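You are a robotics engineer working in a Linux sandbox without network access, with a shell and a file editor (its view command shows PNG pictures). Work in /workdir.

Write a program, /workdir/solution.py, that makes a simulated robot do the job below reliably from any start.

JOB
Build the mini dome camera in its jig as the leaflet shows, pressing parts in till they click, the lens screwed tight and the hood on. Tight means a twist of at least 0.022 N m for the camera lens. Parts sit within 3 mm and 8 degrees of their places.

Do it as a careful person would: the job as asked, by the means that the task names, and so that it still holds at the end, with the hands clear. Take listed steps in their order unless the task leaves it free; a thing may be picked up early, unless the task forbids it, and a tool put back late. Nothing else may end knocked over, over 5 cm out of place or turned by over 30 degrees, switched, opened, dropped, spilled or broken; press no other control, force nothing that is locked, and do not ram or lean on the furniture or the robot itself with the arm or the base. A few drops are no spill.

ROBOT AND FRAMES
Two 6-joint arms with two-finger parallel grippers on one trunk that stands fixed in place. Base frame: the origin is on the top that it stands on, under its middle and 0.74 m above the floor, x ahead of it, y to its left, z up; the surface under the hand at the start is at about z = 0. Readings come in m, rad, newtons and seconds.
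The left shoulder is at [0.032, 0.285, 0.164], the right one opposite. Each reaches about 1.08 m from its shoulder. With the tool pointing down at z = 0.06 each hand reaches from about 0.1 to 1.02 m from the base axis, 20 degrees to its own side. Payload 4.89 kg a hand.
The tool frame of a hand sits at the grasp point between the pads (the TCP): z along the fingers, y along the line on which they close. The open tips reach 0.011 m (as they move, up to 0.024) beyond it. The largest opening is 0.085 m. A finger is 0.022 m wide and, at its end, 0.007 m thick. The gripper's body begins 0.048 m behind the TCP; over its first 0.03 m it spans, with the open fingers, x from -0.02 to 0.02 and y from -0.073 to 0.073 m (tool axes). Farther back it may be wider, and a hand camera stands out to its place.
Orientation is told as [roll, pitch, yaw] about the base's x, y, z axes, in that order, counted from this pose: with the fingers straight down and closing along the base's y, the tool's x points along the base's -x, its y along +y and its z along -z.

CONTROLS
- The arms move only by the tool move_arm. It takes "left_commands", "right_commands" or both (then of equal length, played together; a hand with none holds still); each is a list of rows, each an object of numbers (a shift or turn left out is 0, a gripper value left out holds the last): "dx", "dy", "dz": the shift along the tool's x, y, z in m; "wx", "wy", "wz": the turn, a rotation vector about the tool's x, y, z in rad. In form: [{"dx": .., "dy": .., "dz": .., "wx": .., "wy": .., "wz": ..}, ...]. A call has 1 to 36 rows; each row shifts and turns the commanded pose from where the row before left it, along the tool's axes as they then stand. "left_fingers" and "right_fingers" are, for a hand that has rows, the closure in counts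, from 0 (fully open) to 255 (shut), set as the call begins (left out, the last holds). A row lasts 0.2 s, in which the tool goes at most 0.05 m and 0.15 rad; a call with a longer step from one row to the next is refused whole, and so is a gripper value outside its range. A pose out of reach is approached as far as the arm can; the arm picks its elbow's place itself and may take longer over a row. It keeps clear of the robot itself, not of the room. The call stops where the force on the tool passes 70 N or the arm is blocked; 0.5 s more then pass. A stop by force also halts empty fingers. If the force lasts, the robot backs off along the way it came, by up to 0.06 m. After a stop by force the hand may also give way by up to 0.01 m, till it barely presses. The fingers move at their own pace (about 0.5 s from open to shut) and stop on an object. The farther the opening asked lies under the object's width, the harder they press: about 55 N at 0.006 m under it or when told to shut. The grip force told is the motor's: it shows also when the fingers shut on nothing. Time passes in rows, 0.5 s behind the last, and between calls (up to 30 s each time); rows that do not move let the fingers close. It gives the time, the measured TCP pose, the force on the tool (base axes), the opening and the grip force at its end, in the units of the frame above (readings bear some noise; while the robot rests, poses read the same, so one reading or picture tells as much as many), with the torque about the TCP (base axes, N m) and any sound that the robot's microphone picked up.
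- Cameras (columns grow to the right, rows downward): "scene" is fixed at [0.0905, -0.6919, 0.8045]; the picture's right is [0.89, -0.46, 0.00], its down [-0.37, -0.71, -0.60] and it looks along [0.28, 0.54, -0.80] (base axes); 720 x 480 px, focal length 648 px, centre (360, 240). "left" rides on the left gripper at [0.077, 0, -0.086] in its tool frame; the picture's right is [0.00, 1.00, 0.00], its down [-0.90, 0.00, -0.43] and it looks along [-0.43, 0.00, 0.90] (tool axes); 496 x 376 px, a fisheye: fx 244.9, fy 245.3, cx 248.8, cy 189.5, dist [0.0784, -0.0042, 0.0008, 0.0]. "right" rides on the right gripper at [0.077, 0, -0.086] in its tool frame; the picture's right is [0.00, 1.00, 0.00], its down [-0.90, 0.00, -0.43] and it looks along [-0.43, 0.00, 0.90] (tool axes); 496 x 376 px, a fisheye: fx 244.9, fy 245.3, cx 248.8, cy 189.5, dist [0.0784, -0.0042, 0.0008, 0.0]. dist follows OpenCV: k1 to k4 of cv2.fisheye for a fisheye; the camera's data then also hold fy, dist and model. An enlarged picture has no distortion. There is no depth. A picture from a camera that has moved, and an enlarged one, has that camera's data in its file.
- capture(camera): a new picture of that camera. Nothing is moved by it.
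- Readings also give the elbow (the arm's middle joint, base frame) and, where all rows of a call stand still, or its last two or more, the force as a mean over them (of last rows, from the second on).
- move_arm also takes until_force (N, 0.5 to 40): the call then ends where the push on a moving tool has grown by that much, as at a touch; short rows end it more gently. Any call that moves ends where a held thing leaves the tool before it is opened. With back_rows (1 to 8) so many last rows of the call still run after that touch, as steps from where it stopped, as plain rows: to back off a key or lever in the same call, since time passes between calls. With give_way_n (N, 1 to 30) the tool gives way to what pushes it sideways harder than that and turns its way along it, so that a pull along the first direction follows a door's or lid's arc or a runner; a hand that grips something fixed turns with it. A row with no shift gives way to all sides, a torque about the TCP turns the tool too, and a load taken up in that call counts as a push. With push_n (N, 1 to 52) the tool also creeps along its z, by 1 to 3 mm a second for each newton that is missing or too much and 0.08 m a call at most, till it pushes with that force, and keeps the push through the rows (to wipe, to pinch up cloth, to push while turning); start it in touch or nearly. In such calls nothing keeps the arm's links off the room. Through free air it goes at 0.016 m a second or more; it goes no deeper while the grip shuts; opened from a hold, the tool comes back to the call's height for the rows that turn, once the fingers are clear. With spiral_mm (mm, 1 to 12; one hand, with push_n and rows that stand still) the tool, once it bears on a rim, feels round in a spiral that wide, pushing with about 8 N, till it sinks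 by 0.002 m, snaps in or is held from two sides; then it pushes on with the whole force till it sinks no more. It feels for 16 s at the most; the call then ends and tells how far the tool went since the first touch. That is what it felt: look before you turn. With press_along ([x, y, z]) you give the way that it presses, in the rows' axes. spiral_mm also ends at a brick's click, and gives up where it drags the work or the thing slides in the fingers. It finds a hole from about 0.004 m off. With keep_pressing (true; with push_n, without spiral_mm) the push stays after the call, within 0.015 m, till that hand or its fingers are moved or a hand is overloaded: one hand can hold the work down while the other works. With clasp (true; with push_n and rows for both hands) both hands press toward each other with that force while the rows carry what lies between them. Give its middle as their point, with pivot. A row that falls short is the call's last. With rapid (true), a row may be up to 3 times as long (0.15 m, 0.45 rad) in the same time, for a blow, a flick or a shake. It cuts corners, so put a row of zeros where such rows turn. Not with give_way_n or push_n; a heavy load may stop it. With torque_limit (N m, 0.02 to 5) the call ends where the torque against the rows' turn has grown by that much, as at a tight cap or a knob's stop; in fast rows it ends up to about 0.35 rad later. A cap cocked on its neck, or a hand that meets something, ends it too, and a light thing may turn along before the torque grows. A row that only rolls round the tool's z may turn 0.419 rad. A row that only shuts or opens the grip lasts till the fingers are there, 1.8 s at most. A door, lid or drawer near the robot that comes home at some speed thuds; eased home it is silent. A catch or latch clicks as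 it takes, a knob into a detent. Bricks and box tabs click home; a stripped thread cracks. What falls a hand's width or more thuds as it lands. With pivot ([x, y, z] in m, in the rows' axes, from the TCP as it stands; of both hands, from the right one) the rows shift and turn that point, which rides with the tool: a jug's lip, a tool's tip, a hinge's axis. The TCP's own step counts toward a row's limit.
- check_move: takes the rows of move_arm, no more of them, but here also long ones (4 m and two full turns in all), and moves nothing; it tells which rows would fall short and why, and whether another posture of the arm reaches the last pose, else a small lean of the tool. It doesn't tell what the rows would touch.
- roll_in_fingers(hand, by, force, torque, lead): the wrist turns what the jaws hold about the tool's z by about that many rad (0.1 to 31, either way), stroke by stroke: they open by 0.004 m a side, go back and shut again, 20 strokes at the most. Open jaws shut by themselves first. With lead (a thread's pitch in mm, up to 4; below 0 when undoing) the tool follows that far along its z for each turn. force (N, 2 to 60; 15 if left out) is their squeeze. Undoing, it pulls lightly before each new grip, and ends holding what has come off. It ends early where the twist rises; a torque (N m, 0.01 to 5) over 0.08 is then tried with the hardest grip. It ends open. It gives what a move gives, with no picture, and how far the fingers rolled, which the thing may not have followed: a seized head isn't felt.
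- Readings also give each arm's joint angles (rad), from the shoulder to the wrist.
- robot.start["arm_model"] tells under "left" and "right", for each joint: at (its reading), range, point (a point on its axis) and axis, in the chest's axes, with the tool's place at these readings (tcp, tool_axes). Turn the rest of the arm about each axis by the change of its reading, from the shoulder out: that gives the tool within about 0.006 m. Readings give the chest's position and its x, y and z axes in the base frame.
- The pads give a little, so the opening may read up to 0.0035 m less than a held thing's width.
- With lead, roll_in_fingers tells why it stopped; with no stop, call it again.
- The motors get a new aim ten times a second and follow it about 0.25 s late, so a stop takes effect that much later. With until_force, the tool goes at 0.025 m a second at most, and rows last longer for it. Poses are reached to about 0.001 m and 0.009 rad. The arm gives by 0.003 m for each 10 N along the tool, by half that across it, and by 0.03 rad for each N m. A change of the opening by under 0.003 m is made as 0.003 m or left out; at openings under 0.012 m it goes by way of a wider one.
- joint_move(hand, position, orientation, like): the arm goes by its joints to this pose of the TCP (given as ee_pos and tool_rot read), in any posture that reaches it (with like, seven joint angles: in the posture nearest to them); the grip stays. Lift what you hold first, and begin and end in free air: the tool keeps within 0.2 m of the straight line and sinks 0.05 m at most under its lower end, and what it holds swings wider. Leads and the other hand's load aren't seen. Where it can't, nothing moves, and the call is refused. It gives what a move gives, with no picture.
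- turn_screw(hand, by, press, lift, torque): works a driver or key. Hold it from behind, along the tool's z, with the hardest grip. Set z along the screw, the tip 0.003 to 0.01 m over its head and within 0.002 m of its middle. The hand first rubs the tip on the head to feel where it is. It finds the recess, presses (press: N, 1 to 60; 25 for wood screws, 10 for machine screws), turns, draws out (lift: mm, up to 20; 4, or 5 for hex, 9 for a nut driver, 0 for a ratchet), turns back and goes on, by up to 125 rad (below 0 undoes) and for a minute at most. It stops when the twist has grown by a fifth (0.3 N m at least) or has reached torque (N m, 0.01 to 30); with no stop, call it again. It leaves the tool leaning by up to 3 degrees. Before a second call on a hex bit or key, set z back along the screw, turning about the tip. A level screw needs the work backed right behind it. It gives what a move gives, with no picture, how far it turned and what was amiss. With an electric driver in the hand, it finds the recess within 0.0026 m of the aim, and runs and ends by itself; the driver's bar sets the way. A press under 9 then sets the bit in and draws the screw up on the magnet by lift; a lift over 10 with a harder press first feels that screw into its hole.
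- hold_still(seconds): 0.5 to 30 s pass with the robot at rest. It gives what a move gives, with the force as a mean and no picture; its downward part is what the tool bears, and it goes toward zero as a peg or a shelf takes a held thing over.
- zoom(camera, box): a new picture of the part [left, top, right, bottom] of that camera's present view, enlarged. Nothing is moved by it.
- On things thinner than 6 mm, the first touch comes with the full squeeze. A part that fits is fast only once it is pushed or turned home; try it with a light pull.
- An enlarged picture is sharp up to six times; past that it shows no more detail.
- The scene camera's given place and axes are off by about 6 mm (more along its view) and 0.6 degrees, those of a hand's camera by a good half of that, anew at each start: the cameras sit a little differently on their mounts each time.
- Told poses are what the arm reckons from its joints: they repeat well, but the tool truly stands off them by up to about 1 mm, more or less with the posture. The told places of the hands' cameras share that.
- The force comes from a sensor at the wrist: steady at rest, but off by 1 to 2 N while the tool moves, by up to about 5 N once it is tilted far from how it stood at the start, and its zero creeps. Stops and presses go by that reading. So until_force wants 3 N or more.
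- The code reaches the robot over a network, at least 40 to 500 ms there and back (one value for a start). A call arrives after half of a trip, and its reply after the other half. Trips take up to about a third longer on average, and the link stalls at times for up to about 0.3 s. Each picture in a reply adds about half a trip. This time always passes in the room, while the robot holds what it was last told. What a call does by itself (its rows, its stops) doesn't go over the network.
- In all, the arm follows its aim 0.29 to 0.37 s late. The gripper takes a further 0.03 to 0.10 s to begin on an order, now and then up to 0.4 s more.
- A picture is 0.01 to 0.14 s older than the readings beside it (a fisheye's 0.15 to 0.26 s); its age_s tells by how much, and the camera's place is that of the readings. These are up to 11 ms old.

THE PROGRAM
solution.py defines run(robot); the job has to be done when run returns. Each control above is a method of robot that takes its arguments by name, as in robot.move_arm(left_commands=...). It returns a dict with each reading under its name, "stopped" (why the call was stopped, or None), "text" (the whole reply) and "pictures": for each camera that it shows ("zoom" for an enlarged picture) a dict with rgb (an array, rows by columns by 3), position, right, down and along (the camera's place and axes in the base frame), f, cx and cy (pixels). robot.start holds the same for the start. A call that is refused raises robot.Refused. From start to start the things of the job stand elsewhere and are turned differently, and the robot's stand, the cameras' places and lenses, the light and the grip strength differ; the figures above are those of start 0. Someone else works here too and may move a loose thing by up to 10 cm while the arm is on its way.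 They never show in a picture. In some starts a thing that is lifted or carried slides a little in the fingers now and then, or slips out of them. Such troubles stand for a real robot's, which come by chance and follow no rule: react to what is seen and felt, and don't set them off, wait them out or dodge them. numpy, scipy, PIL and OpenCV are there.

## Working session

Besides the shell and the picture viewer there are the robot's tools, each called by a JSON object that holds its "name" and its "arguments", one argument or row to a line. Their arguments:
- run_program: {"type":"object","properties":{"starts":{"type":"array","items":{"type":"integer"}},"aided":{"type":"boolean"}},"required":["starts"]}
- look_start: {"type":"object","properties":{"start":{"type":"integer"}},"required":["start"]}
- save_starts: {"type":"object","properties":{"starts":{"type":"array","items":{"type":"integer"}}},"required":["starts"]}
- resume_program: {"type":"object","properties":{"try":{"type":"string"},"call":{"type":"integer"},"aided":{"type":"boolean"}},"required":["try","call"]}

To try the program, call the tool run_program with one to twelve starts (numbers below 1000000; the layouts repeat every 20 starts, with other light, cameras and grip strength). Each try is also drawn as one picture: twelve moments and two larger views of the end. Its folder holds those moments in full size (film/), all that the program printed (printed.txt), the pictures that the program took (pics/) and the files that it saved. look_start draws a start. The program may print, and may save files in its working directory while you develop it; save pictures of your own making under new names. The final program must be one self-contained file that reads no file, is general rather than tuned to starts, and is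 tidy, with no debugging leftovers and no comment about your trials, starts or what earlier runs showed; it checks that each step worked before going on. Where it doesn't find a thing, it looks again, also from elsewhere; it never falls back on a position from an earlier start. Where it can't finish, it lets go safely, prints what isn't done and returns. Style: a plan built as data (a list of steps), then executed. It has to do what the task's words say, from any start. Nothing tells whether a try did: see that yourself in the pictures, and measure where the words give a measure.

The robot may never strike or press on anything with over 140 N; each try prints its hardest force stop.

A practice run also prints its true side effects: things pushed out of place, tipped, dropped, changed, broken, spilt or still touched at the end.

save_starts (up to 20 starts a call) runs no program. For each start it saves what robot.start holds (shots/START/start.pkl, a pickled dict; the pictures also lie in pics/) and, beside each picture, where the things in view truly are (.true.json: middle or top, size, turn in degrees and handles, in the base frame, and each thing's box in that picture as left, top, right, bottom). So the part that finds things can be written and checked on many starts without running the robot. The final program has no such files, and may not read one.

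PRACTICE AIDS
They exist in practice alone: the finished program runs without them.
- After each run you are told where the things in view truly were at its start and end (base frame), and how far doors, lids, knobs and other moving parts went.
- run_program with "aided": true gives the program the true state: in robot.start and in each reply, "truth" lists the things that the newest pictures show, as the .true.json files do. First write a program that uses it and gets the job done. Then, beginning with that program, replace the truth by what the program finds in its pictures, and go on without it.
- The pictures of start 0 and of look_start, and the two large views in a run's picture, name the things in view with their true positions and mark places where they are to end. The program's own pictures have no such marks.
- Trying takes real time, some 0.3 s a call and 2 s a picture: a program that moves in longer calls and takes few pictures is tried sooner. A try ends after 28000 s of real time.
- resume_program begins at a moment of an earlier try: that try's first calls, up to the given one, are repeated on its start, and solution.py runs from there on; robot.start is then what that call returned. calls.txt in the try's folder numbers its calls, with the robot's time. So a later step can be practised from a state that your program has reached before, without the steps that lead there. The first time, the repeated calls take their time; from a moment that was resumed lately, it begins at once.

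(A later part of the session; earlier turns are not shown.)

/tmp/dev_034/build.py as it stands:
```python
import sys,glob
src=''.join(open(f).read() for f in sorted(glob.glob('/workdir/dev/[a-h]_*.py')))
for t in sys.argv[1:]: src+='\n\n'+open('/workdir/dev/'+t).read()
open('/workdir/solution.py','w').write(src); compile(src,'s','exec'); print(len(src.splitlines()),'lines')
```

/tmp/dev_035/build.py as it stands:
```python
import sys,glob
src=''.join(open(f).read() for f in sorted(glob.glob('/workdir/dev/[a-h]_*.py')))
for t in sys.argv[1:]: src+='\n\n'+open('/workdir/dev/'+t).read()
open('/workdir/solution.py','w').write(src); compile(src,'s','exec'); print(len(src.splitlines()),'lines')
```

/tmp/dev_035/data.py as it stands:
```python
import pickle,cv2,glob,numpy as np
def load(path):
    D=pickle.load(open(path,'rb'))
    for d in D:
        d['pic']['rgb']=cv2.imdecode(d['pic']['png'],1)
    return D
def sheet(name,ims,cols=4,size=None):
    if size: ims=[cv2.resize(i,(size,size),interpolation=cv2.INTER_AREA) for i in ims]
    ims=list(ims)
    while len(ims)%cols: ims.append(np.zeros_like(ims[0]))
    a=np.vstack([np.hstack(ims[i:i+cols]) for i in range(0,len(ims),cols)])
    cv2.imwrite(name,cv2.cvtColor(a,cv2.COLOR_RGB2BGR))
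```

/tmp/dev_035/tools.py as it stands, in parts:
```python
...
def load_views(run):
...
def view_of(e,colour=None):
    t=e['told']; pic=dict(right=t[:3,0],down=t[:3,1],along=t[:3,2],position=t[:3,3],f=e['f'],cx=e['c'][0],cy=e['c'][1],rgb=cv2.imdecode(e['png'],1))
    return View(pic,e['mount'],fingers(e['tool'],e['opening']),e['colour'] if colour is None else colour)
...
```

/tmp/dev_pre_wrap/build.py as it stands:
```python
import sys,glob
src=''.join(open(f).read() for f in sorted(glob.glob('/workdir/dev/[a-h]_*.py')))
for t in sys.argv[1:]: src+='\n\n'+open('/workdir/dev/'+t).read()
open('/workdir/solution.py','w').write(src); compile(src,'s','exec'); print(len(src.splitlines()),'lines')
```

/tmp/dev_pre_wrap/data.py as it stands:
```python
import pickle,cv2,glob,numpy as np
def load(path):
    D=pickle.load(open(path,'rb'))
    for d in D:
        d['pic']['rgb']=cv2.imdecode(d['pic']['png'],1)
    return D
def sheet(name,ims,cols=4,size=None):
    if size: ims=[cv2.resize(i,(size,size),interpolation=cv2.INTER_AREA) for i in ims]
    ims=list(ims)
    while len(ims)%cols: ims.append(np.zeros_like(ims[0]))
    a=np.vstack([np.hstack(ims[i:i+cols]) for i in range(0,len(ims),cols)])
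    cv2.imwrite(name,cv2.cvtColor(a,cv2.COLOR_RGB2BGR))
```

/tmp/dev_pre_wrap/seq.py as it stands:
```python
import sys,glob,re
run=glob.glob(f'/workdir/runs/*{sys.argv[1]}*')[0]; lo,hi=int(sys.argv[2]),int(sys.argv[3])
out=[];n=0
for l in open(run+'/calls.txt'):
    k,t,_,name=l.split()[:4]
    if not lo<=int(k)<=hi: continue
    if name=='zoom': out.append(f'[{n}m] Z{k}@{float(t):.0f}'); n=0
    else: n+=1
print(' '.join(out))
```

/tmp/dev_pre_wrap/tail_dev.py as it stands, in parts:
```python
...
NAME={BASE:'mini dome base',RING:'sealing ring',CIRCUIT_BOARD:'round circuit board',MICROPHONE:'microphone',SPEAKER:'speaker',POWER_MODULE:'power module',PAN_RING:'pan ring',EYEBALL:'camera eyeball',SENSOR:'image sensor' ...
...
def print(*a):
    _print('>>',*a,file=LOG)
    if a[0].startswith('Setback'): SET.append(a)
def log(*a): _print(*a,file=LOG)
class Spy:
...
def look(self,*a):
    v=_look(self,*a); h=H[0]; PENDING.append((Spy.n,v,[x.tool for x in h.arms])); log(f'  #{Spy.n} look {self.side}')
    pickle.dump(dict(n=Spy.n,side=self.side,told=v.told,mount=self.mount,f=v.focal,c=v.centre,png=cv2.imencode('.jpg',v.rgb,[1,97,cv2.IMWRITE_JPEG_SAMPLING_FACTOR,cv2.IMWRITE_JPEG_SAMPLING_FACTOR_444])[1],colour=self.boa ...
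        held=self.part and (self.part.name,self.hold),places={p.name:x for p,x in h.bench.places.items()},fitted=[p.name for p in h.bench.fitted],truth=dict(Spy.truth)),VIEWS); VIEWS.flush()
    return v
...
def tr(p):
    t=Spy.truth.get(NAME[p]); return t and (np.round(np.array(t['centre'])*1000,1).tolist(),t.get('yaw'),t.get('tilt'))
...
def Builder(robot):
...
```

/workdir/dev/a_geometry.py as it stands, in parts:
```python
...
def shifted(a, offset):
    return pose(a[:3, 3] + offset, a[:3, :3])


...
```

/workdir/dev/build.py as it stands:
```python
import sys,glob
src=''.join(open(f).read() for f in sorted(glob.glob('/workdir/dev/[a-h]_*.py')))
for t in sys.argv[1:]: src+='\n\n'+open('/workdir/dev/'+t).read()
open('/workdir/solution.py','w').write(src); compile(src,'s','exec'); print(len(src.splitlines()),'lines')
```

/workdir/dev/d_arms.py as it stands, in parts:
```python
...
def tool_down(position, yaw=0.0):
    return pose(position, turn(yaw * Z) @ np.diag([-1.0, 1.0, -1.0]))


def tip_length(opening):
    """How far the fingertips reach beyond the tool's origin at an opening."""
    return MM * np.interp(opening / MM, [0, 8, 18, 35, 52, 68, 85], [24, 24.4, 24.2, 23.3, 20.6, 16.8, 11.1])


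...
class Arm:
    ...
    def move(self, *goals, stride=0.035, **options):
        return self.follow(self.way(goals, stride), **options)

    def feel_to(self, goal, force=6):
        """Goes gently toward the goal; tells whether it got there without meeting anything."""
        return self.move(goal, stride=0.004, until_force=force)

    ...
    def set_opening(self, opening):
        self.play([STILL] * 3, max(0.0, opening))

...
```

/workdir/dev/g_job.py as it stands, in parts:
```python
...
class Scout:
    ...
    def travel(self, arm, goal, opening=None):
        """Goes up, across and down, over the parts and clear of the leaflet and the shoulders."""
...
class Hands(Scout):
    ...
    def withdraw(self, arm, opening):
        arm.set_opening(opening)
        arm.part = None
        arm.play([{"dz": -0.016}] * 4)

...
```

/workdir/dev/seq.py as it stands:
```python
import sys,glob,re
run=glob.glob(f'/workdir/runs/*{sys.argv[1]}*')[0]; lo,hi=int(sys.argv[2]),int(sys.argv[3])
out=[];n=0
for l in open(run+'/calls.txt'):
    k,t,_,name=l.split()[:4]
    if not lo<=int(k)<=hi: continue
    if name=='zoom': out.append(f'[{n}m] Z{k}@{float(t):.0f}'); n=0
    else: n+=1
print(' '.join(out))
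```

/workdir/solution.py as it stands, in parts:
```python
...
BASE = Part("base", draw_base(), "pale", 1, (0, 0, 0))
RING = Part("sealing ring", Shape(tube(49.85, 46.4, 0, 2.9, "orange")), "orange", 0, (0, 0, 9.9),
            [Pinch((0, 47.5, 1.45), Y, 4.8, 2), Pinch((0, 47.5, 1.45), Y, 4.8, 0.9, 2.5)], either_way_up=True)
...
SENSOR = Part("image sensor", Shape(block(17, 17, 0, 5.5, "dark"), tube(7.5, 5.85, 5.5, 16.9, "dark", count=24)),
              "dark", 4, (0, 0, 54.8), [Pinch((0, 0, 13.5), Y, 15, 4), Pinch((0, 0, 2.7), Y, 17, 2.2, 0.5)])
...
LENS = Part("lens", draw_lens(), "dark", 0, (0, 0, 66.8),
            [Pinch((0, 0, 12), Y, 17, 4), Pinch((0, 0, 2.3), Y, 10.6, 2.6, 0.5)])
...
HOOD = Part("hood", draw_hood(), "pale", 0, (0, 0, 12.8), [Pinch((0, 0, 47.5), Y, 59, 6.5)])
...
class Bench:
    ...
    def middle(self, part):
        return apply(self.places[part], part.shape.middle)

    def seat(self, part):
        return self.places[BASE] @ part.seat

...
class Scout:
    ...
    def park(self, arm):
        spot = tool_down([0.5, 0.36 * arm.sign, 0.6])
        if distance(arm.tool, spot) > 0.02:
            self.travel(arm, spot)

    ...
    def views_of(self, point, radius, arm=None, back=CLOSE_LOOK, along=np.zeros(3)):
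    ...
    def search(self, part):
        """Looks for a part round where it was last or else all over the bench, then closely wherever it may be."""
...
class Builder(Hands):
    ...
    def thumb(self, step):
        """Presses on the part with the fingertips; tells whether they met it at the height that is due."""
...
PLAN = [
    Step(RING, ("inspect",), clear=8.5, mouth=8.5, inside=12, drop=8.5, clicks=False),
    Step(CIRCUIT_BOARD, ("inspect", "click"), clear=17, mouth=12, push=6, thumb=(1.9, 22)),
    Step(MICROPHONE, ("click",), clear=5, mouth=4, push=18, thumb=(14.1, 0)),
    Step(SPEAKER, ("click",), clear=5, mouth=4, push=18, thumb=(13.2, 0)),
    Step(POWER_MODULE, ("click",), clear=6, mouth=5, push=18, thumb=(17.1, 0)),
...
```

View /tmp/o.png

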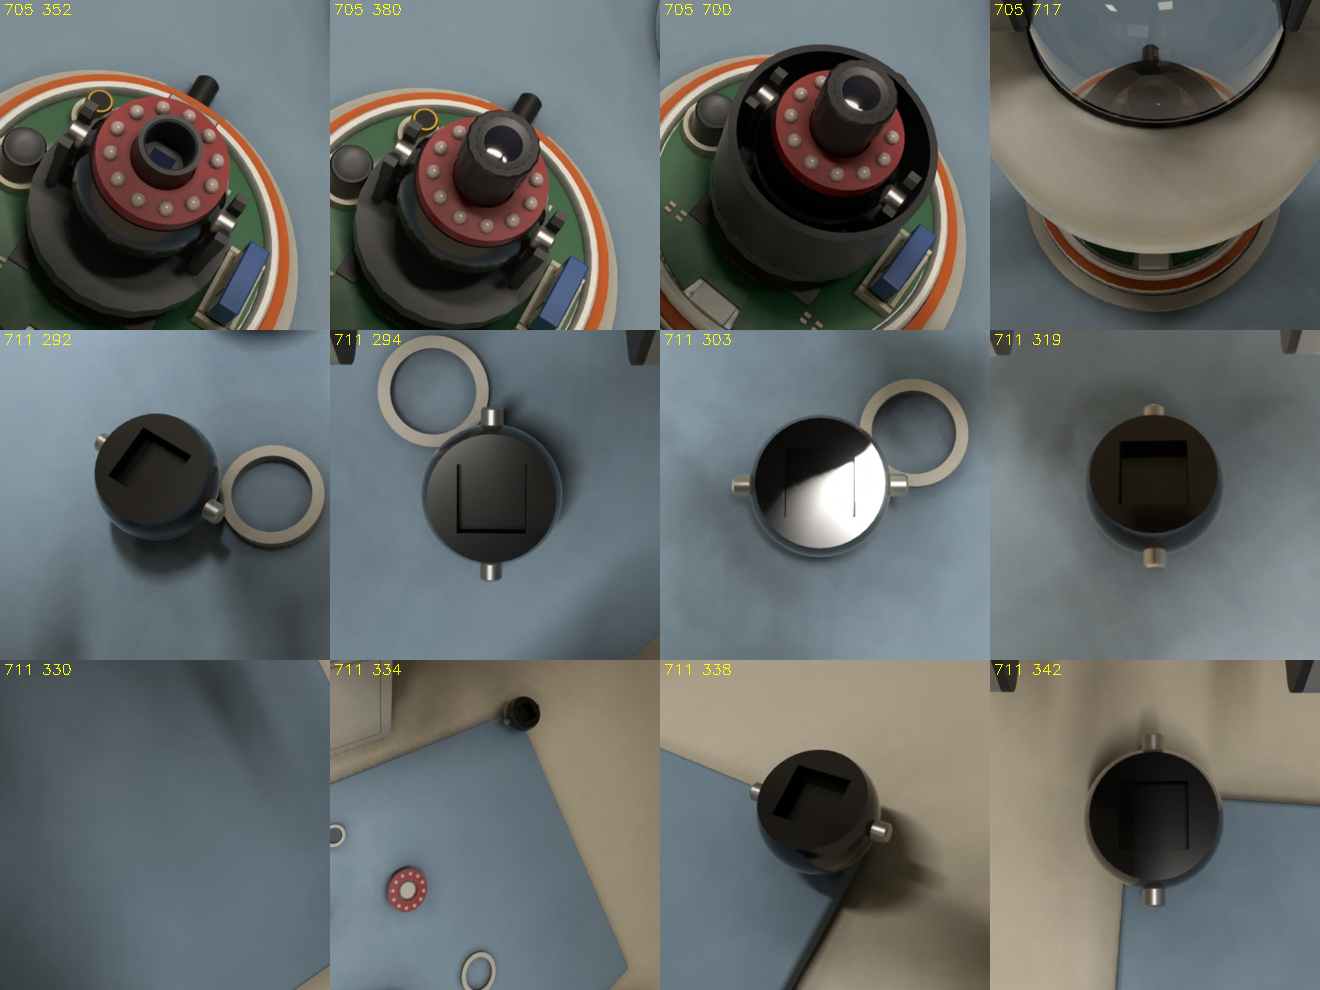

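```bash
cd /workdir; for r in 601 603 605 615; do echo == $r; awk '/DROP hood/{f=1} f' runs/043_start$r/log.txt | grep "fit hood\|heard\|TAKE\|CLICK\|SQUARE\|TRUE" | cut -c1-150; done; tail -28 runs/044_start705/calls.txt | awk '{printf "%s@%.1f(%.1f) ",$1,$2,$2-p; p=$2}'; echo; awk '/The liner is in/{f=1} f' runs/043_start608/log.txt | tail -34 | cut -c1-190
```

```text
== 601
   fit hood ([245.8, -20.0, 61.4], [-0.0, -0.0, 1.0]) 0.8 truth ([246.0, -20.0, 61.0], -100.0, 0)
CLICK hood
  #827 1697s move r 3  p[244.6, -19.4, 75.6] F[-1.7, -2.4, 20.1] Tz0.01 w64.4 g8 || heard: snap
SQUARE_UP hood
   TRUE hood ([245.0, -19.0, 60.0], -99.0, 0) base ([252.0, -19.0, 24.0], -92.0, 0)
== 603
   fit hood ([246.0, -119.1, 59.8], [0.0, 0.0, 1.0]) 0.82 truth ([246.0, -119.0, 60.0], -99.0, 0)
CLICK hood
  #802 1737s move r 3  p[246.6, -119.4, 75.5] F[-0.5, -1.5, 22.7] Tz-0.02 w63.7 g9 || heard: snap
SQUARE_UP hood
   TRUE hood ([246.0, -120.0, 60.0], -99.0, 0) base ([253.0, -120.0, 24.0], -90.0, 0)
== 605
   fit hood ([294.8, -69.6, 61.6], [0.0, -0.0, 1.0]) 0.82 truth ([295.0, -70.0, 61.0], 57.0, 0)
CLICK hood
  #763 1475s move r 3  p[295.2, -69.6, 75.4] F[-0.3, 0.1, 9.9] Tz-0.04 w65.7 g5 || heard: snap
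SQUARE_UP hood
   TRUE hood ([295.0, -69.0, 60.0], 61.0, 0) base ([302.0, -69.0, 24.0], -91.0, 0)
== 615
   fit hood ([244.4, -19.5, 61.2], [-0.0, 0.0, 1.0]) 0.8 truth ([244.0, -20.0, 61.0], -100.0, 0)
CLICK hood
  #849 1922s move r 3  p[246.1, -19.3, 76.2] F[-0.7, -4.7, 16.5] Tz0.03 w62.9 g8 || heard: snap
SQUARE_UP hood
   TRUE hood ([245.0, -19.0, 60.0], -100.0, 0) base ([252.0, -20.0, 24.0], -91.0, 0)
716@1590.9(1590.9) 717@1591.5(0.6) 718@1593.4(1.9) 719@1598.5(5.1) 720@1601.4(2.9) 721@1604.2(2.8) 722@1606.1(1.9) 723@1607.7(1.6) 724@1609.4(1.7) 725@1611.0(1.6) 726@1612.8(1.8) 727@1614.4(1.6) 728@1616.1(1.7) 729@1617.7(1.6) 730@1619.4(1.7) 731@1621.2(1.8) 732@1622.8(1.6) 733@1624.5(1.7) 734@1626.6(2.1) 735@1628.4(1.8) 736@1631.5(3.1) 737@1634.0(2.5) 738@1635.8(1.8) 739@1637.7(1.9) 740@1639.5(1.8) 741@1641.4(1.9) 742@1643.3(1.9) 743@1648.7(5.4) 
  #762 1570s move r 3 fingers=88 p[423.5, 33.7, 68.1] F[0.2, 0.5, -1.5] Tz0.03 w59.1 g16 
  #763 1572s move r 8  p[424.2, 33.1, 108.3] F[-0.3, 0.6, -2.4] Tz0.02 w59.1 g16 
  #764 1574s move r 3 fingers=99 p[424.2, 33.1, 108.1] F[-0.3, 0.6, -2.6] Tz0.02 w59.1 g44 
  #765 1577s move r 9  p[295.5, -18.6, 162.1] F[0.2, 0.3, -2.0] Tz0.03 w59.1 g43 
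  #766 look right
   check_hold refine hood [0.2, 0.2, 0.2] [-0.1, 0.1, 0.0] 0.71
   check_hold match hood [-0.0, 0.1, 0.8] [-0.1, 0.2, 0.0] 0.72
  #767 look right
   check_base [-0.7, -0.2, 0.0] [0.0, 0.0, -0.1]
  #768 1578s move r 3  p[295.6, -19.7, 159.8] F[-0.5, 1.1, -2.5] Tz0.05 w59.1 g44 
  #769 1583s move r 20 until_force=4 p[295.0, -19.4, 89.9] F[-0.6, 0.4, -2.5] Tz0.03 w59.1 g43 
  #770 1586s move r 9 until_force=8 p[295.5, -20.0, 88.9] F[-0.1, 0.7, -2.4] Tz0.02 w59.1 g43 
  #771 1587s move r 5 until_force=4 p[295.6, -19.7, 82.6] F[0.3, 0.7, -1.3] Tz0.03 w59.1 g43 || stopped in row 4 (right hand): touch
  #772 1589s move r 3  p[295.6, -19.6, 82.5] F[0.3, 0.4, 0.6] Tz0.03 w59.1 g44 
  #773 1590s move r 3  p[296.0, -19.3, 82.4] F[-0.1, 0.0, 5.7] Tz0.03 w59.1 g43 
  #774 1592s move r 3  p[296.0, -19.5, 82.3] F[-0.1, 0.6, 8.3] Tz0.03 w59.1 g44 
  #775 1593s move r 3  p[296.1, -19.4, 82.2] F[-0.4, 0.4, 13.2] Tz0.03 w59.1 g43 
  #776 1594s move r 3  p[296.3, -19.7, 81.1] F[-2.4, -1.8, 16.3] Tz-0.01 w59.1 g44 || heard: snap
  #777 1596s move r 3  p[296.2, -19.7, 81.2] F[3.0, 0.5, 2.9] Tz0.01 w59.1 g44 
  #778 1597s move r 3  p[296.2, -19.8, 81.2] F[1.2, 2.4, 0.6] Tz0.0 w59.1 g43 
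  #779 1599s move r 3 fingers=54 p[295.8, -20.4, 80.2] F[-0.6, 0.4, -1.7] Tz0.03 w67.2 g0 
  #780 1600s move r 4  p[296.4, -19.6, 144.8] F[-0.3, 0.3, -1.8] Tz0.02 w67.2 g0 
CLICK hood
SQUARE_UP hood
  #781 1603s move r 9 fingers=159 p[364.0, -19.4, 53.3] F[-0.4, 0.6, -1.5] Tz0.03 w32.1 g0 
  #782 1605s move r 7 until_force=6 p[364.1, -19.3, 33.8] F[-0.2, 0.3, -1.3] Tz0.03 w32.1 g0 
  #783 1607s move r 3 fingers=189 p[364.1, -19.3, 33.8] F[-0.5, 0.3, -1.8] Tz0.04 w21.9 g0 
  #784 1608s move r 3 fingers=207 p[364.0, -19.3, 33.7] F[-0.4, 0.7, -1.6] Tz0.04 w15.9 g0 
  #785 1610s move r 3 fingers=225 p[364.1, -19.3, 33.8] F[-0.4, 0.5, -1.5] Tz0.04 w9.9 g0 
  #786 1612s move r 3 fingers=159 p[364.0, -19.3, 33.8] F[-0.2, 0.3, -1.2] Tz0.03 w32.1 g0 
  #787 1613s move r 4  p[363.9, -19.3, 98.2] F[-0.3, 0.3, -2.3] Tz0.01 w32.1 g0 
   TRUE hood ([296.0, -20.0, 60.0], -4.0, 0) base ([303.0, -20.0, 24.0], -90.0, 0)
>> The hood is in.
  #788 1618s move r 22  p[499.0, -361.5, 598.3] F[0.1, 0.9, -1.2] Tz0.04 w32.1 g0 
```

```bash
cd /workdir/dev; ls ../runs/043_start605/ck_*.pkl | sort -t_ -k3 -n | tail -1 | xargs realpath > resume.txt; cat resume.txt
cat > tail_probe.py <<'EOF'
def _run(robot):
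    log('START TEXT',[l for l in robot.start['text'].splitlines() if not l.startswith(('left','chest','truth'))])
    h=Builder(robot); arm=h.arms[1]; b=h.bench
    b.places[HOOD]=b.seat(HOOD); h.fitter=arm
    def see():
        h.views_of(b.middle(HOOD),0.07,arm); log('   TRUE',*[(p.name,tr(p)) for p in (HOOD,RING,BASE,SENSOR,LENS)]); log(Spy.truth[NAME[HOOD]])
    see()
    h.clicks_due=h.readings['clicks']+1
    log('THUMB',h.thumb(PLAN[-1])); see()
    h.park(arm)
EOF
python3 build.py tail_dev.py tail_probe.py
```

```text
/workdir/runs/043_start605/ck_747.pkl
2056 lines
```

{"name": "resume_program", "arguments": {
  "try": "044_start705",
  "call": 743,
  "aided": true
}}

```text
start 705: the program ran to its end; ended at 1714 s after 30 calls; force stops 0; side effects: none; picture: runs/045_start705/film.png
truly, at the start (base frame, m): sealing ring middle [0.42, 0.215, 0.018], turned -90.0 degrees; infrared lamp ring middle [0.4, -0.25, 0.021], turned -90.0 degrees; dome liner middle [0.326, -0.35, 0.022], turned -78.0 degrees; round circuit board middle [0.42, 0.08, 0.025], turned -70.0 degrees; power module middle [0.52, 0.259, 0.003], turned -166.0 degrees; speaker middle [0.291, 0.076, 0.015], turned 6.0 degrees; microphone middle [0.313, 0.243, 0.012], turned -172.0 degrees; pan ring middle [0.305, -0.195, 0.024], turned -75.0 degrees; camera eyeball middle [0.484, -0.314, 0.022], turned 70.0 degrees; image sensor middle [0.49, -0.258, 0.017], turned -53.0 degrees; camera lens middle [0.493, 0.003, 0.016], turned 93.0 degrees; mini dome hood middle [0.446, -0.091, 0.047], turned 66.0 degrees; dome leaflet middle [0.629, -0.04, 0.133], turned -91.0 degrees; dome kit board middle [0.355, -0.07, 0.011], turned -90.0 degrees; mini dome base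 middle [0.302, -0.07, 0.024], turned -90.0 degrees; teal t-shirt middle [0.371, 0.614, 0.046], its own corners (two of the hem, then the upper outer ends) [[0.414, 0.712, 0.002], [0.395, 0.68, 0.001], [0.331, 0.71, 0.031], [0.346, 0.71, 0.004]], the middle of its top edge [0.35, 0.555, 0.079], 12% lying open
truly, at the end (base frame, m): sealing ring middle [0.295, -0.07, 0.02], turned -99.0 degrees; infrared lamp ring middle [0.295, -0.07, 0.072], turned -33.0 degrees; dome liner middle [0.295, -0.07, 0.054], turned -38.0 degrees; round circuit board middle [0.295, -0.07, 0.029], turned -92.0 degrees; power module middle [0.293, -0.104, 0.032], turned 87.0 degrees; speaker middle [0.296, -0.037, 0.03], turned -3.0 degrees; microphone middle [0.319, -0.048, 0.031], turned -167.0 degrees; pan ring middle [0.295, -0.07, 0.05], turned -93.0 degrees; camera eyeball middle [0.295, -0.07, 0.055], turned 87.0 degrees; image sensor middle [0.295, -0.07, 0.072], turned -92.0 degrees; camera lens middle [0.295, -0.07, 0.082], turned 82.0 degrees; mini dome hood middle [0.295, -0.07, 0.061], turned 55.0 degrees
fitted 11
```

```bash
cd /workdir; (cd dev; python3 build.py); cut -c1-420 runs/045_start705/log.txt; ls runs/045_start705/ov
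```

```text
1921 lines
START TEXT ['clock: 1648.7', 'right_ee_pos: [0.498, -0.3607, 0.6005]', 'right_tool_rot: [0.0, -0.002, -0.003]', 'right_contact_force: [0.0, 0.4, -0.1]', 'right_mean force: [-0.39, 0.2, 0.44]', 'right_ft_torque: [-0.06, 0.01, -0.01]', 'right_grip_width: 0.0325', 'right_gripper_force: 0.0', 'right_joint angles: [-0.173, 0.052, 0.0, 0.813, 0.867, 1.571, -0.171]', 'right_elbow: [0.0831, -0.4169, 0.588]', "right joints al
  #748 1654s move r 21 fingers=0 p[275.2, -49.3, 171.5] F[-0.8, -0.7, 0.0] Tz0.06 w85.1 g0 
  #749 look right
  #750 1658s move r 12 fingers=0 p[315.4, -89.0, 169.9] F[0.6, 1.0, 0.4] Tz0.06 w85.1 g0 
  #751 look right
   TRUE ('hood', ([295.0, -69.0, 61.0], 54.0, 0)) ('sealing ring', ([296.0, -69.0, 20.0], -99.0, 0)) ('base', ([302.0, -69.0, 24.0], -92.0, 0)) ('image sensor', ([295.0, -69.0, 72.0], -92.0, 0)) ('lens', ([295.0, -69.0, 82.0], 81.0, 0))
{'name': 'mini dome hood', 'centre': [0.295, -0.069, 0.061], 'size': [0.099, 0.099, 0.077], 'yaw': 54.0, 'tilt': 0, 'foot_top_z': [0.023, 0.1]}
  #752 1662s move r 10 fingers=63 p[295.2, -70.0, 120.1] F[-0.1, 0.2, 0.2] Tz0.01 w64.4 g0 
  #753 1666s move r 12 until_force=6 p[294.2, -69.7, 80.7] F[-0.4, 0.1, 0.1] Tz0.03 w64.4 g0 
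  #754 1669s move r 9 until_force=8 p[294.6, -69.4, 80.2] F[0.0, 0.1, 0.0] Tz0.0 w64.4 g0 
  #755 1670s move r 4 until_force=4 p[294.8, -69.4, 77.2] F[0.4, 0.3, 1.0] Tz0.02 w64.4 g0 || stopped in row 3 (right hand): touch
  #756 1672s move r 3  p[294.7, -69.5, 76.8] F[-0.5, -0.5, 4.6] Tz-0.02 w64.4 g2 
  #757 1674s move r 3  p[294.9, -69.5, 76.7] F[-1.7, -1.2, 8.1] Tz-0.03 w64.7 g3 
  #758 1676s move r 3  p[294.6, -69.1, 77.5] F[-0.6, -0.4, 13.5] Tz-0.02 w62.4 g5 
  #759 1678s move r 3  p[294.6, -69.1, 77.3] F[-1.8, -2.5, 19.0] Tz-0.02 w62.4 g7 
  #760 1679s move r 3  p[294.8, -69.4, 77.1] F[-1.7, -2.1, 23.7] Tz-0.01 w62.7 g9 
  #761 1681s move r 3  p[295.0, -69.5, 77.0] F[-2.7, -2.3, 26.6] Tz0.01 w63.3 g10 
  #762 1682s move r 3  p[295.1, -69.6, 76.8] F[-3.9, -3.2, 31.9] Tz0.01 w63.6 g13 
  #763 1684s move r 3  p[294.9, -69.4, 76.8] F[-2.5, -2.5, 34.2] Tz-0.01 w64.1 g14 
  #764 1686s move r 3  p[295.1, -69.6, 76.0] F[-2.9, -3.9, 38.4] Tz-0.01 w66.4 g17 
  #765 1688s move r 3  p[295.2, -69.8, 75.9] F[-0.2, -1.1, 41.2] Tz0.0 w66.9 g18 
  #766 1690s move r 3  p[295.3, -69.9, 75.8] F[-0.6, -1.3, 43.9] Tz0.01 w67.2 g20 
  #767 1691s move r 3  p[295.3, -70.0, 75.5] F[-1.6, -2.1, 49.2] Tz0.01 w67.5 g22 
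  #768 1693s move r 3  p[295.4, -70.0, 75.5] F[-1.9, -2.2, 49.4] Tz0.02 w68.0 g23 
  #769 1695s move r 3  p[295.5, -70.1, 75.7] F[-2.3, -3.0, 53.5] Tz0.03 w67.2 g25 
  #770 1697s move r 3  p[293.5, -71.6, 78.5] F[-1.2, -0.7, 22.1] Tz-0.14 w59.1 g21 
  #771 1699s move r 3  p[292.0, -72.9, 76.9] F[0.2, 0.2, 1.9] Tz0.0 w64.7 g1 || stopped in row 3 (right hand): the held thing left the tool
  #772 1701s move r 3  p[292.0, -72.9, 130.9] F[-0.1, -0.1, -0.4] Tz-0.01 w64.4 g0 
THUMB True
  #773 1704s move r 7 fingers=0 p[275.3, -49.7, 171.0] F[-1.1, -0.3, -0.6] Tz0.04 w85.1 g0 
  #774 look right
  #775 1708s move r 12 fingers=0 p[314.6, -89.0, 170.3] F[0.3, 0.7, 0.3] Tz0.03 w85.1 g0 
  #776 look right
   TRUE ('hood', ([295.0, -70.0, 61.0], 55.0, 0)) ('sealing ring', ([295.0, -70.0, 20.0], -99.0, 0)) ('base', ([302.0, -70.0, 24.0], -92.0, 0)) ('image sensor', ([295.0, -70.0, 72.0], -92.0, 0)) ('lens', ([295.0, -70.0, 82.0], 82.0, 0))
{'name': 'mini dome hood', 'centre': [0.295, -0.07, 0.061], 'size': [0.099, 0.099, 0.077], 'yaw': 55.0, 'tilt': 0, 'foot_top_z': [0.023, 0.1]}
  #777 1713s move r 20  p[500.7, -360.2, 599.4] F[-0.1, 0.1, -0.1] Tz0.02 w85.1 g0 
```

```bash
cd /workdir; for r in 601 603 605; do echo == $r; awk '/CLICK hood/{f=1} /SQUARE/{f=0} f' runs/043_start$r/log.txt | tail -n +4 | sed 's/move r//; s/ Tz[^ ]*//' | cut -c1-110; done; cd dev; cat > r.py <<'EOF'
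from tools import *
for r in ('043_start601','043_start603','043_start605','043_start615','045_start705'):
    V=load_views(r); e=V[max(V)]; print(r,e['truth'][NAME[HOOD]], e['truth'][NAME[RING]])
ims=[view_of(load_views('045_start705')[k]).rgb for k in (749,751)]+[view_of(V[max(V)]).rgb for V in (load_views('043_start603'),load_views('043_start601'))]
ims=[cv2.resize(i[::-1,::-1,::-1],(640,640)) for i in ims]
cv2.imwrite('/tmp/o.png',np.vstack([np.hstack(ims[:2]),np.hstack(ims[2:])]))
EOF
python3 r.py
```

```text
== 601
  #819 1683s  9 until_force=8 p[244.9, -19.8, 80.1] F[0.5, -0.4, 0.2] w64.1 g0 
  #820 1686s  9 until_force=8 p[245.0, -21.0, 80.8] F[0.6, -0.2, -0.1] w64.1 g0 
  #821 1688s  9 until_force=8 p[244.9, -20.1, 80.0] F[0.7, -0.4, 0.0] w64.1 g0 
  #822 1690s  4 until_force=4 p[245.0, -19.9, 77.1] F[0.8, -0.1, 0.7] w64.1 g0 || stopped in row 3 (right hand
  #823 1691s  3  p[245.1, -19.8, 76.9] F[-0.4, -0.3, 4.9] w64.4 g2 
  #824 1692s  3  p[245.1, -19.7, 76.7] F[-0.8, -1.0, 7.6] w64.7 g3 
  #825 1694s  3  p[245.1, -19.6, 76.3] F[-0.1, -0.9, 12.4] w65.2 g5 
  #826 1695s  3  p[245.1, -19.5, 76.2] F[-0.5, -1.0, 15.3] w65.5 g6 
  #827 1697s  3  p[244.6, -19.4, 75.6] F[-1.7, -2.4, 20.1] w64.4 g8 || heard: snap
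  #828 1698s  3  p[244.8, -19.6, 76.1] F[2.1, -0.7, 6.3] w63.3 g2 
  #829 1700s  3  p[244.5, -19.9, 76.3] F[0.3, -0.6, 0.6] w62.7 g0 || stopped in row 3 (right hand): the held t
  #830 1701s  3  p[244.6, -20.0, 130.2] F[0.2, 0.0, -0.9] w62.7 g0 
== 603
  #794 1722s  9 until_force=8 p[246.5, -119.6, 79.6] F[1.5, 0.6, -0.5] w64.0 g0 
  #795 1725s  9 until_force=8 p[246.4, -119.8, 80.7] F[1.3, 0.5, -1.1] w64.0 g0 
  #796 1727s  9 until_force=8 p[246.4, -119.7, 80.6] F[1.7, 0.5, -0.6] w64.0 g0 
  #797 1729s  4 until_force=4 p[246.3, -119.5, 75.5] F[1.8, 0.5, 0.5] w64.0 g1 || stopped in row 4 (right hand
  #798 1730s  3  p[246.4, -119.5, 75.3] F[0.7, -0.4, 5.1] w64.5 g1 
  #799 1732s  3  p[246.4, -119.4, 75.1] F[-0.1, -0.9, 8.4] w64.5 g4 
  #800 1733s  3  p[246.6, -119.4, 75.0] F[-1.4, -1.6, 13.9] w64.8 g5 
  #801 1735s  3  p[246.8, -119.6, 74.8] F[-1.2, 0.2, 16.5] w65.1 g6 
  #802 1737s  3  p[246.6, -119.4, 75.5] F[-0.5, -1.5, 22.7] w63.7 g9 || heard: snap
  #803 1738s  3  p[246.4, -119.8, 76.2] F[3.3, 1.0, 6.0] w62.9 g3 
  #804 1740s  3  p[245.3, -119.7, 76.2] F[1.4, -0.2, 2.1] w62.9 g1 || stopped in row 3 (right hand): the held 
  #805 1742s  3  p[245.1, -119.9, 129.8] F[1.2, 0.3, -1.3] w62.4 g0 
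== 605
  #758 1467s  9 until_force=8 p[294.2, -69.4, 80.1] F[0.4, -0.2, -0.3] w64.5 g0 
  #759 1469s  9 until_force=8 p[295.0, -69.6, 80.2] F[0.6, -0.1, 0.3] w64.5 g0 
  #760 1470s  4 until_force=4 p[295.3, -69.7, 77.0] F[0.1, 0.3, 0.9] w64.5 g0 || stopped in row 3 (right hand)
  #761 1472s  3  p[295.5, -69.5, 76.8] F[-0.5, -0.2, 5.0] w64.8 g1 
  #762 1473s  3  p[295.7, -69.3, 76.6] F[-1.4, -0.7, 8.1] w64.8 g2 
  #763 1475s  3  p[295.2, -69.6, 75.4] F[-0.3, 0.1, 9.9] w65.7 g5 || heard: snap
  #764 1476s  3  p[295.5, -69.2, 76.6] F[0.0, -1.2, 5.5] w61.5 g3 || stopped in row 2 (right hand): the held t
  #765 1478s  3  p[295.6, -69.3, 76.7] F[0.4, -0.6, 3.0] w61.2 g2 
  #766 1479s  3  p[295.1, -69.6, 117.8] F[0.2, -0.1, -0.1] w63.9 g0 || stopped in row 3 (right hand): the held
043_start601 {'name': 'mini dome hood', 'centre': [0.246, -0.02, 0.061], 'size': [0.099, 0.099, 0.077], 'yaw': -100.0, 'tilt': 0, 'foot_top_z': [0.023, 0.1]} {'name': 'sealing ring', 'centre': [0.246, -0.02, 0.02], 'size': [0.099, 0.099, 0.003], 'yaw': -99.0, 'tilt': 0, 'foot_top_z': [0.018, 0.021]}
043_start603 {'name': 'mini dome hood', 'centre': [0.246, -0.119, 0.06], 'size': [0.099, 0.099, 0.077], 'yaw': -99.0, 'tilt': 0, 'foot_top_z': [0.021, 0.098]} {'name': 'sealing ring', 'centre': [0.246, -0.12, 0.02], 'size': [0.099, 0.099, 0.003], 'yaw': -120.0, 'tilt': 0, 'foot_top_z': [0.018, 0.021]}
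043_start605 {'name': 'mini dome hood', 'centre': [0.295, -0.07, 0.061], 'size': [0.099, 0.099, 0.077], 'yaw': 57.0, 'tilt': 0, 'foot_top_z': [0.023, 0.1]} {'name': 'sealing ring', 'centre': [0.295, -0.07, 0.02], 'size': [0.099, 0.099, 0.003], 'yaw': -96.0, 'tilt': 0, 'foot_top_z': [0.018, 0.021]}
043_start615 {'name': 'mini dome hood', 'centre': [0.244, -0.02, 0.061], 'size': [0.099, 0.099, 0.077], 'yaw': -100.0, 'tilt': 0, 'foot_top_z': [0.023, 0.1]} {'name': 'sealing ring', 'centre': [0.245, -0.019, 0.02], 'size': [0.099, 0.099, 0.003], 'yaw': -97.0, 'tilt': 0, 'foot_top_z': [0.018, 0.021]}
045_start705 {'name': 'mini dome hood', 'centre': [0.295, -0.07, 0.061], 'size': [0.099, 0.099, 0.077], 'yaw': 55.0, 'tilt': 0, 'foot_top_z': [0.023, 0.1]} {'name': 'sealing ring', 'centre': [0.295, -0.07, 0.02], 'size': [0.099, 0.099, 0.003], 'yaw': -99.0, 'tilt': 0, 'foot_top_z': [0.018, 0.021]}
```

View /tmp/o.png

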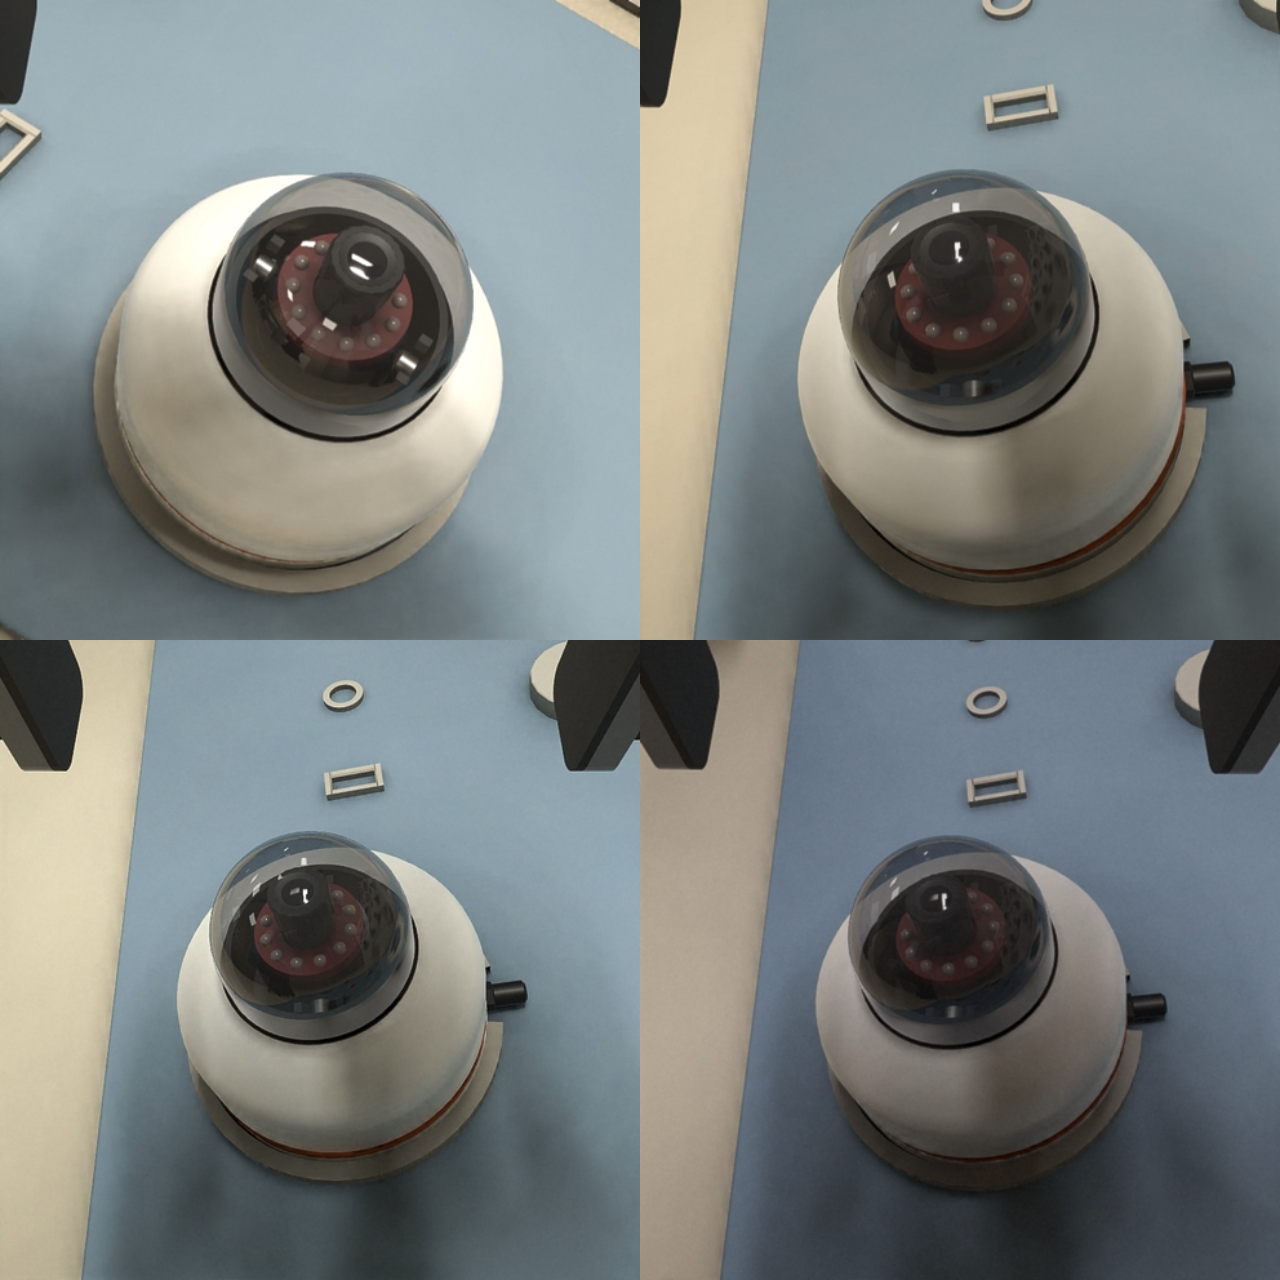

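```bash
cd /workdir/dev; cat > tail_probe.py <<'EOF'
def _run(robot):
    h=Builder(robot); arm=h.arms[1]; b=h.bench
    def see():
        arm.look(b.middle(BASE),0.08); log('   TRUE',*[(p.name,tr(p)) for p in (HOOD,RING,BASE,LENS)])
    tool=tool_down(np.array([.295,-.069,.0225+.041])+tip_length(.059)*Z)
    h.travel(arm,shifted(tool,.06*Z),.07); arm.feel_to(tool); arm.set_opening(.052); see()
    for k in range(3):
        arm.move(shifted(arm.tool,.002*Z)); see()
    arm.feel_to(shifted(tool,-.001*Z),4); h.withdraw(arm,.07); see()
EOF
python3 build.py tail_dev.py tail_probe.py
```

```text
2055 lines
```

{"name": "resume_program", "arguments": {
  "try": "044_start705",
  "call": 743,
  "aided": true
}}

```text
start 705: the program ran to its end; ended at 1674 s after 14 calls; force stops 0; side effects: none; picture: runs/046_start705/film.png
truly, at the start (base frame, m): sealing ring middle [0.42, 0.215, 0.018], turned -90.0 degrees; infrared lamp ring middle [0.4, -0.25, 0.021], turned -90.0 degrees; dome liner middle [0.326, -0.35, 0.022], turned -78.0 degrees; round circuit board middle [0.42, 0.08, 0.025], turned -70.0 degrees; power module middle [0.52, 0.259, 0.003], turned -166.0 degrees; speaker middle [0.291, 0.076, 0.015], turned 6.0 degrees; microphone middle [0.313, 0.243, 0.012], turned -172.0 degrees; pan ring middle [0.305, -0.195, 0.024], turned -75.0 degrees; camera eyeball middle [0.484, -0.314, 0.022], turned 70.0 degrees; image sensor middle [0.49, -0.258, 0.017], turned -53.0 degrees; camera lens middle [0.493, 0.003, 0.016], turned 93.0 degrees; mini dome hood middle [0.446, -0.091, 0.047], turned 66.0 degrees; dome leaflet middle [0.629, -0.04, 0.133], turned -91.0 degrees; dome kit board middle [0.355, -0.07, 0.011], turned -90.0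 degrees; mini dome base middle [0.302, -0.07, 0.024], turned -90.0 degrees; teal t-shirt middle [0.371, 0.614, 0.046], its own corners (two of the hem, then the upper outer ends) [[0.414, 0.712, 0.002], [0.395, 0.68, 0.001], [0.331, 0.71, 0.031], [0.346, 0.71, 0.004]], the middle of its top edge [0.35, 0.555, 0.079], 12% lying open
truly, at the end (base frame, m): sealing ring middle [0.296, -0.069, 0.02], turned -100.0 degrees; infrared lamp ring middle [0.295, -0.069, 0.072], turned -34.0 degrees; dome liner middle [0.295, -0.069, 0.054], turned -38.0 degrees; round circuit board middle [0.295, -0.069, 0.029], turned -93.0 degrees; power module middle [0.293, -0.103, 0.032], turned 87.0 degrees; speaker middle [0.297, -0.036, 0.03], turned -3.0 degrees; pan ring middle [0.295, -0.069, 0.05], turned -93.0 degrees; camera eyeball middle [0.295, -0.069, 0.055], turned 87.0 degrees; image sensor middle [0.295, -0.069, 0.072], turned -93.0 degrees; camera lens middle [0.295, -0.069, 0.082], turned 81.0 degrees; mini dome hood middle [0.295, -0.069, 0.061], turned 54.0 degrees; mini dome base middle [0.302, -0.069, 0.024], turned -92.0 degrees; dome kit board middle [0.355, -0.07, 0.011], turned -90.0 degrees; dome leaflet middle [0.629, -0.04, 0.133], turned -91.0 degrees
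fitted 11
```

```bash
cd /workdir; (cd dev; python3 build.py); cut -c1-260 runs/046_start705/log.txt
```

```text
1921 lines
  #748 1654s move r 21 fingers=45 p[295.3, -69.2, 143.4] F[-0.1, -0.2, 0.5] Tz0.01 w70.3 g0 
  #749 1659s move r 18 until_force=6 p[295.2, -68.8, 83.2] F[-0.1, 0.3, 0.5] Tz0.02 w70.3 g0 
  #750 1661s move r 3 fingers=99 p[295.1, -69.2, 83.3] F[0.1, -3.5, 1.2] Tz0.02 w59.1 g50 
  #751 look right
   TRUE ('hood', ([295.0, -69.0, 61.0], 54.0, 0)) ('sealing ring', ([296.0, -69.0, 20.0], -99.0, 0)) ('base', ([302.0, -69.0, 24.0], -92.0, 0)) ('lens', ([295.0, -69.0, 82.0], 81.0, 0))
  #752 1664s move r 3  p[295.1, -69.3, 83.2] F[0.2, -0.1, -2.8] Tz0.01 w59.1 g51 
  #753 look right
   TRUE ('hood', ([295.0, -69.0, 61.0], 54.0, 0)) ('sealing ring', ([296.0, -69.0, 20.0], -99.0, 0)) ('base', ([302.0, -69.0, 24.0], -92.0, 0)) ('lens', ([295.0, -69.0, 82.0], 81.0, 0))
  #754 1666s move r 3  p[295.1, -69.3, 85.2] F[-0.2, -0.4, -3.9] Tz0.03 w59.1 g51 
  #755 look right
   TRUE ('hood', ([295.0, -69.0, 63.0], 54.0, 0)) ('sealing ring', ([295.0, -69.0, 22.0], -99.0, 0)) ('base', ([302.0, -69.0, 26.0], -92.0, 0)) ('lens', ([295.0, -69.0, 85.0], 81.0, 0))
  #756 1668s move r 3  p[295.0, -69.3, 87.0] F[-0.1, 0.0, -3.8] Tz-0.01 w59.1 g50 
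  #757 look right
   TRUE ('hood', ([295.0, -69.0, 65.0], 54.0, 0)) ('sealing ring', ([295.0, -69.0, 24.0], -99.0, 0)) ('base', ([302.0, -69.0, 28.0], -92.0, 0)) ('lens', ([295.0, -69.0, 86.0], 81.0, 0))
  #758 1670s move r 4 until_force=4 p[295.2, -69.1, 83.3] F[0.2, -0.6, -2.2] Tz0.01 w59.1 g50 || stopped in row 4 (right hand): touch
  #759 1672s move r 3 fingers=45 p[295.2, -69.2, 84.3] F[-0.1, 0.2, 0.2] Tz0.02 w70.3 g0 
  #760 1674s move r 4  p[294.8, -68.7, 148.0] F[0.3, 0.4, -0.1] Tz-0.01 w70.3 g0 
  #761 look right
   TRUE ('hood', ([295.0, -69.0, 61.0], 54.0, 0)) ('sealing ring', ([296.0, -69.0, 20.0], -100.0, 0)) ('base', ([302.0, -69.0, 24.0], -92.0, 0)) ('lens', ([295.0, -69.0, 82.0], 81.0, 0))
```

```bash
cd /workdir; cmp solution.py dev/solution_044.txt; cat > /tmp/sl.py <<'EOF'
import glob,re,os,collections
n=0;c=collections.defaultdict(list)
for d in sorted(glob.glob('/workdir/runs/0*')):
    k=int(os.path.basename(d)[:3])
    if k<28 or k in(30,31,36,38,39,41,45,46): continue
    f=d+'/log.txt' if os.path.exists(d+'/log.txt') else d+'/printed.txt'
    L=open(f).read().splitlines(); n+=1
    for i,l in enumerate(L):
        m=re.search('the (.*) slipped',l)
        if m and not any(x.startswith('DROP') for x in L[max(0,i-4):i]):
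            c[m[1]].append(f'{k}/{d[-3:]}')
            if 'lamp' in m[1] and 'log' in f: print(d[-12:]); print('\n'.join(x[:170] for x in L[i-3:i]))
print(n,dict(c))
EOF
python3 /tmp/sl.py; python3 dev/seq.py 044_start708 380 470;  python3 dev/seq.py 044_start710 370 460
```

```text
043_start600
  #404 936s move r 3 fingers=169 p[349.7, -299.5, 42.2] F[-0.6, 1.3, 1.4] Tz0.01 w30.8 g17 
  #405 938s move r 7  p[349.3, -299.7, 81.8] F[-0.3, 0.9, -0.1] Tz-0.01 w30.8 g16 
  #406 941s move r 11  p[245.8, -120.8, 120.6] F[0.4, 1.1, 0.6] Tz0.0 w27.3 g0 || stopped in row 9 (right hand): the held thing left the tool
043_start602
  #381 886s move r 3 fingers=169 p[400.9, -249.6, 41.3] F[0.5, -0.4, 0.2] Tz0.01 w30.9 g17 
  #382 888s move r 8  p[400.4, -249.5, 81.7] F[0.2, -0.2, -0.2] Tz-0.01 w30.9 g18 
  #383 891s move r 13  p[304.8, -85.1, 135.0] F[0.3, -0.3, -0.2] Tz0.01 w29.1 g0 || stopped in row 10 (right hand): the held thing left the tool
78 {'pan ring': ['28/200'], 'sealing ring': ['28/221', '29/210', '32/232', '33/259', '34/303', '34/309', '34/313'], 'hood': ['29/236', '37/316'], 'circuit board': ['32/223', '34/313', '37/309', '44/708'], 'power module': ['32/232', '37/316'], 'eyeball': ['35/412'], 'lamp ring': ['35/419', '42/508', '43/600', '43/602', '44/708', '44/710']}
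[1m] Z381@832 [2m] Z384@844 [7m] Z392@864 [0m] Z393@864 [12m] Z406@888 [1m] Z408@892 [2m] Z411@903 [1m] Z413@906 [1m] Z415@911 [8m] Z424@932 [0m] Z425@932 [9m] Z435@951 [1m] Z437@954 [1m] Z439@958
[1m] Z371@1000 [9m] Z381@1028 [1m] Z383@1032 [1m] Z385@1037 [1m] Z387@1041 [1m] Z389@1050 [7m] Z397@1073 [0m] Z398@1073 [12m] Z411@1098 [1m] Z413@1102 [1m] Z415@1107 [1m] Z417@1111 [1m] Z419@1117 [6m] Z426@1136 [0m] Z427@1137 [8m] Z436@1156 [1m] Z438@1160 [1m] Z440@1164
```

```bash
cd /workdir; cmp solution.py dev/solution_044.txt && echo same
```

```text
same
```

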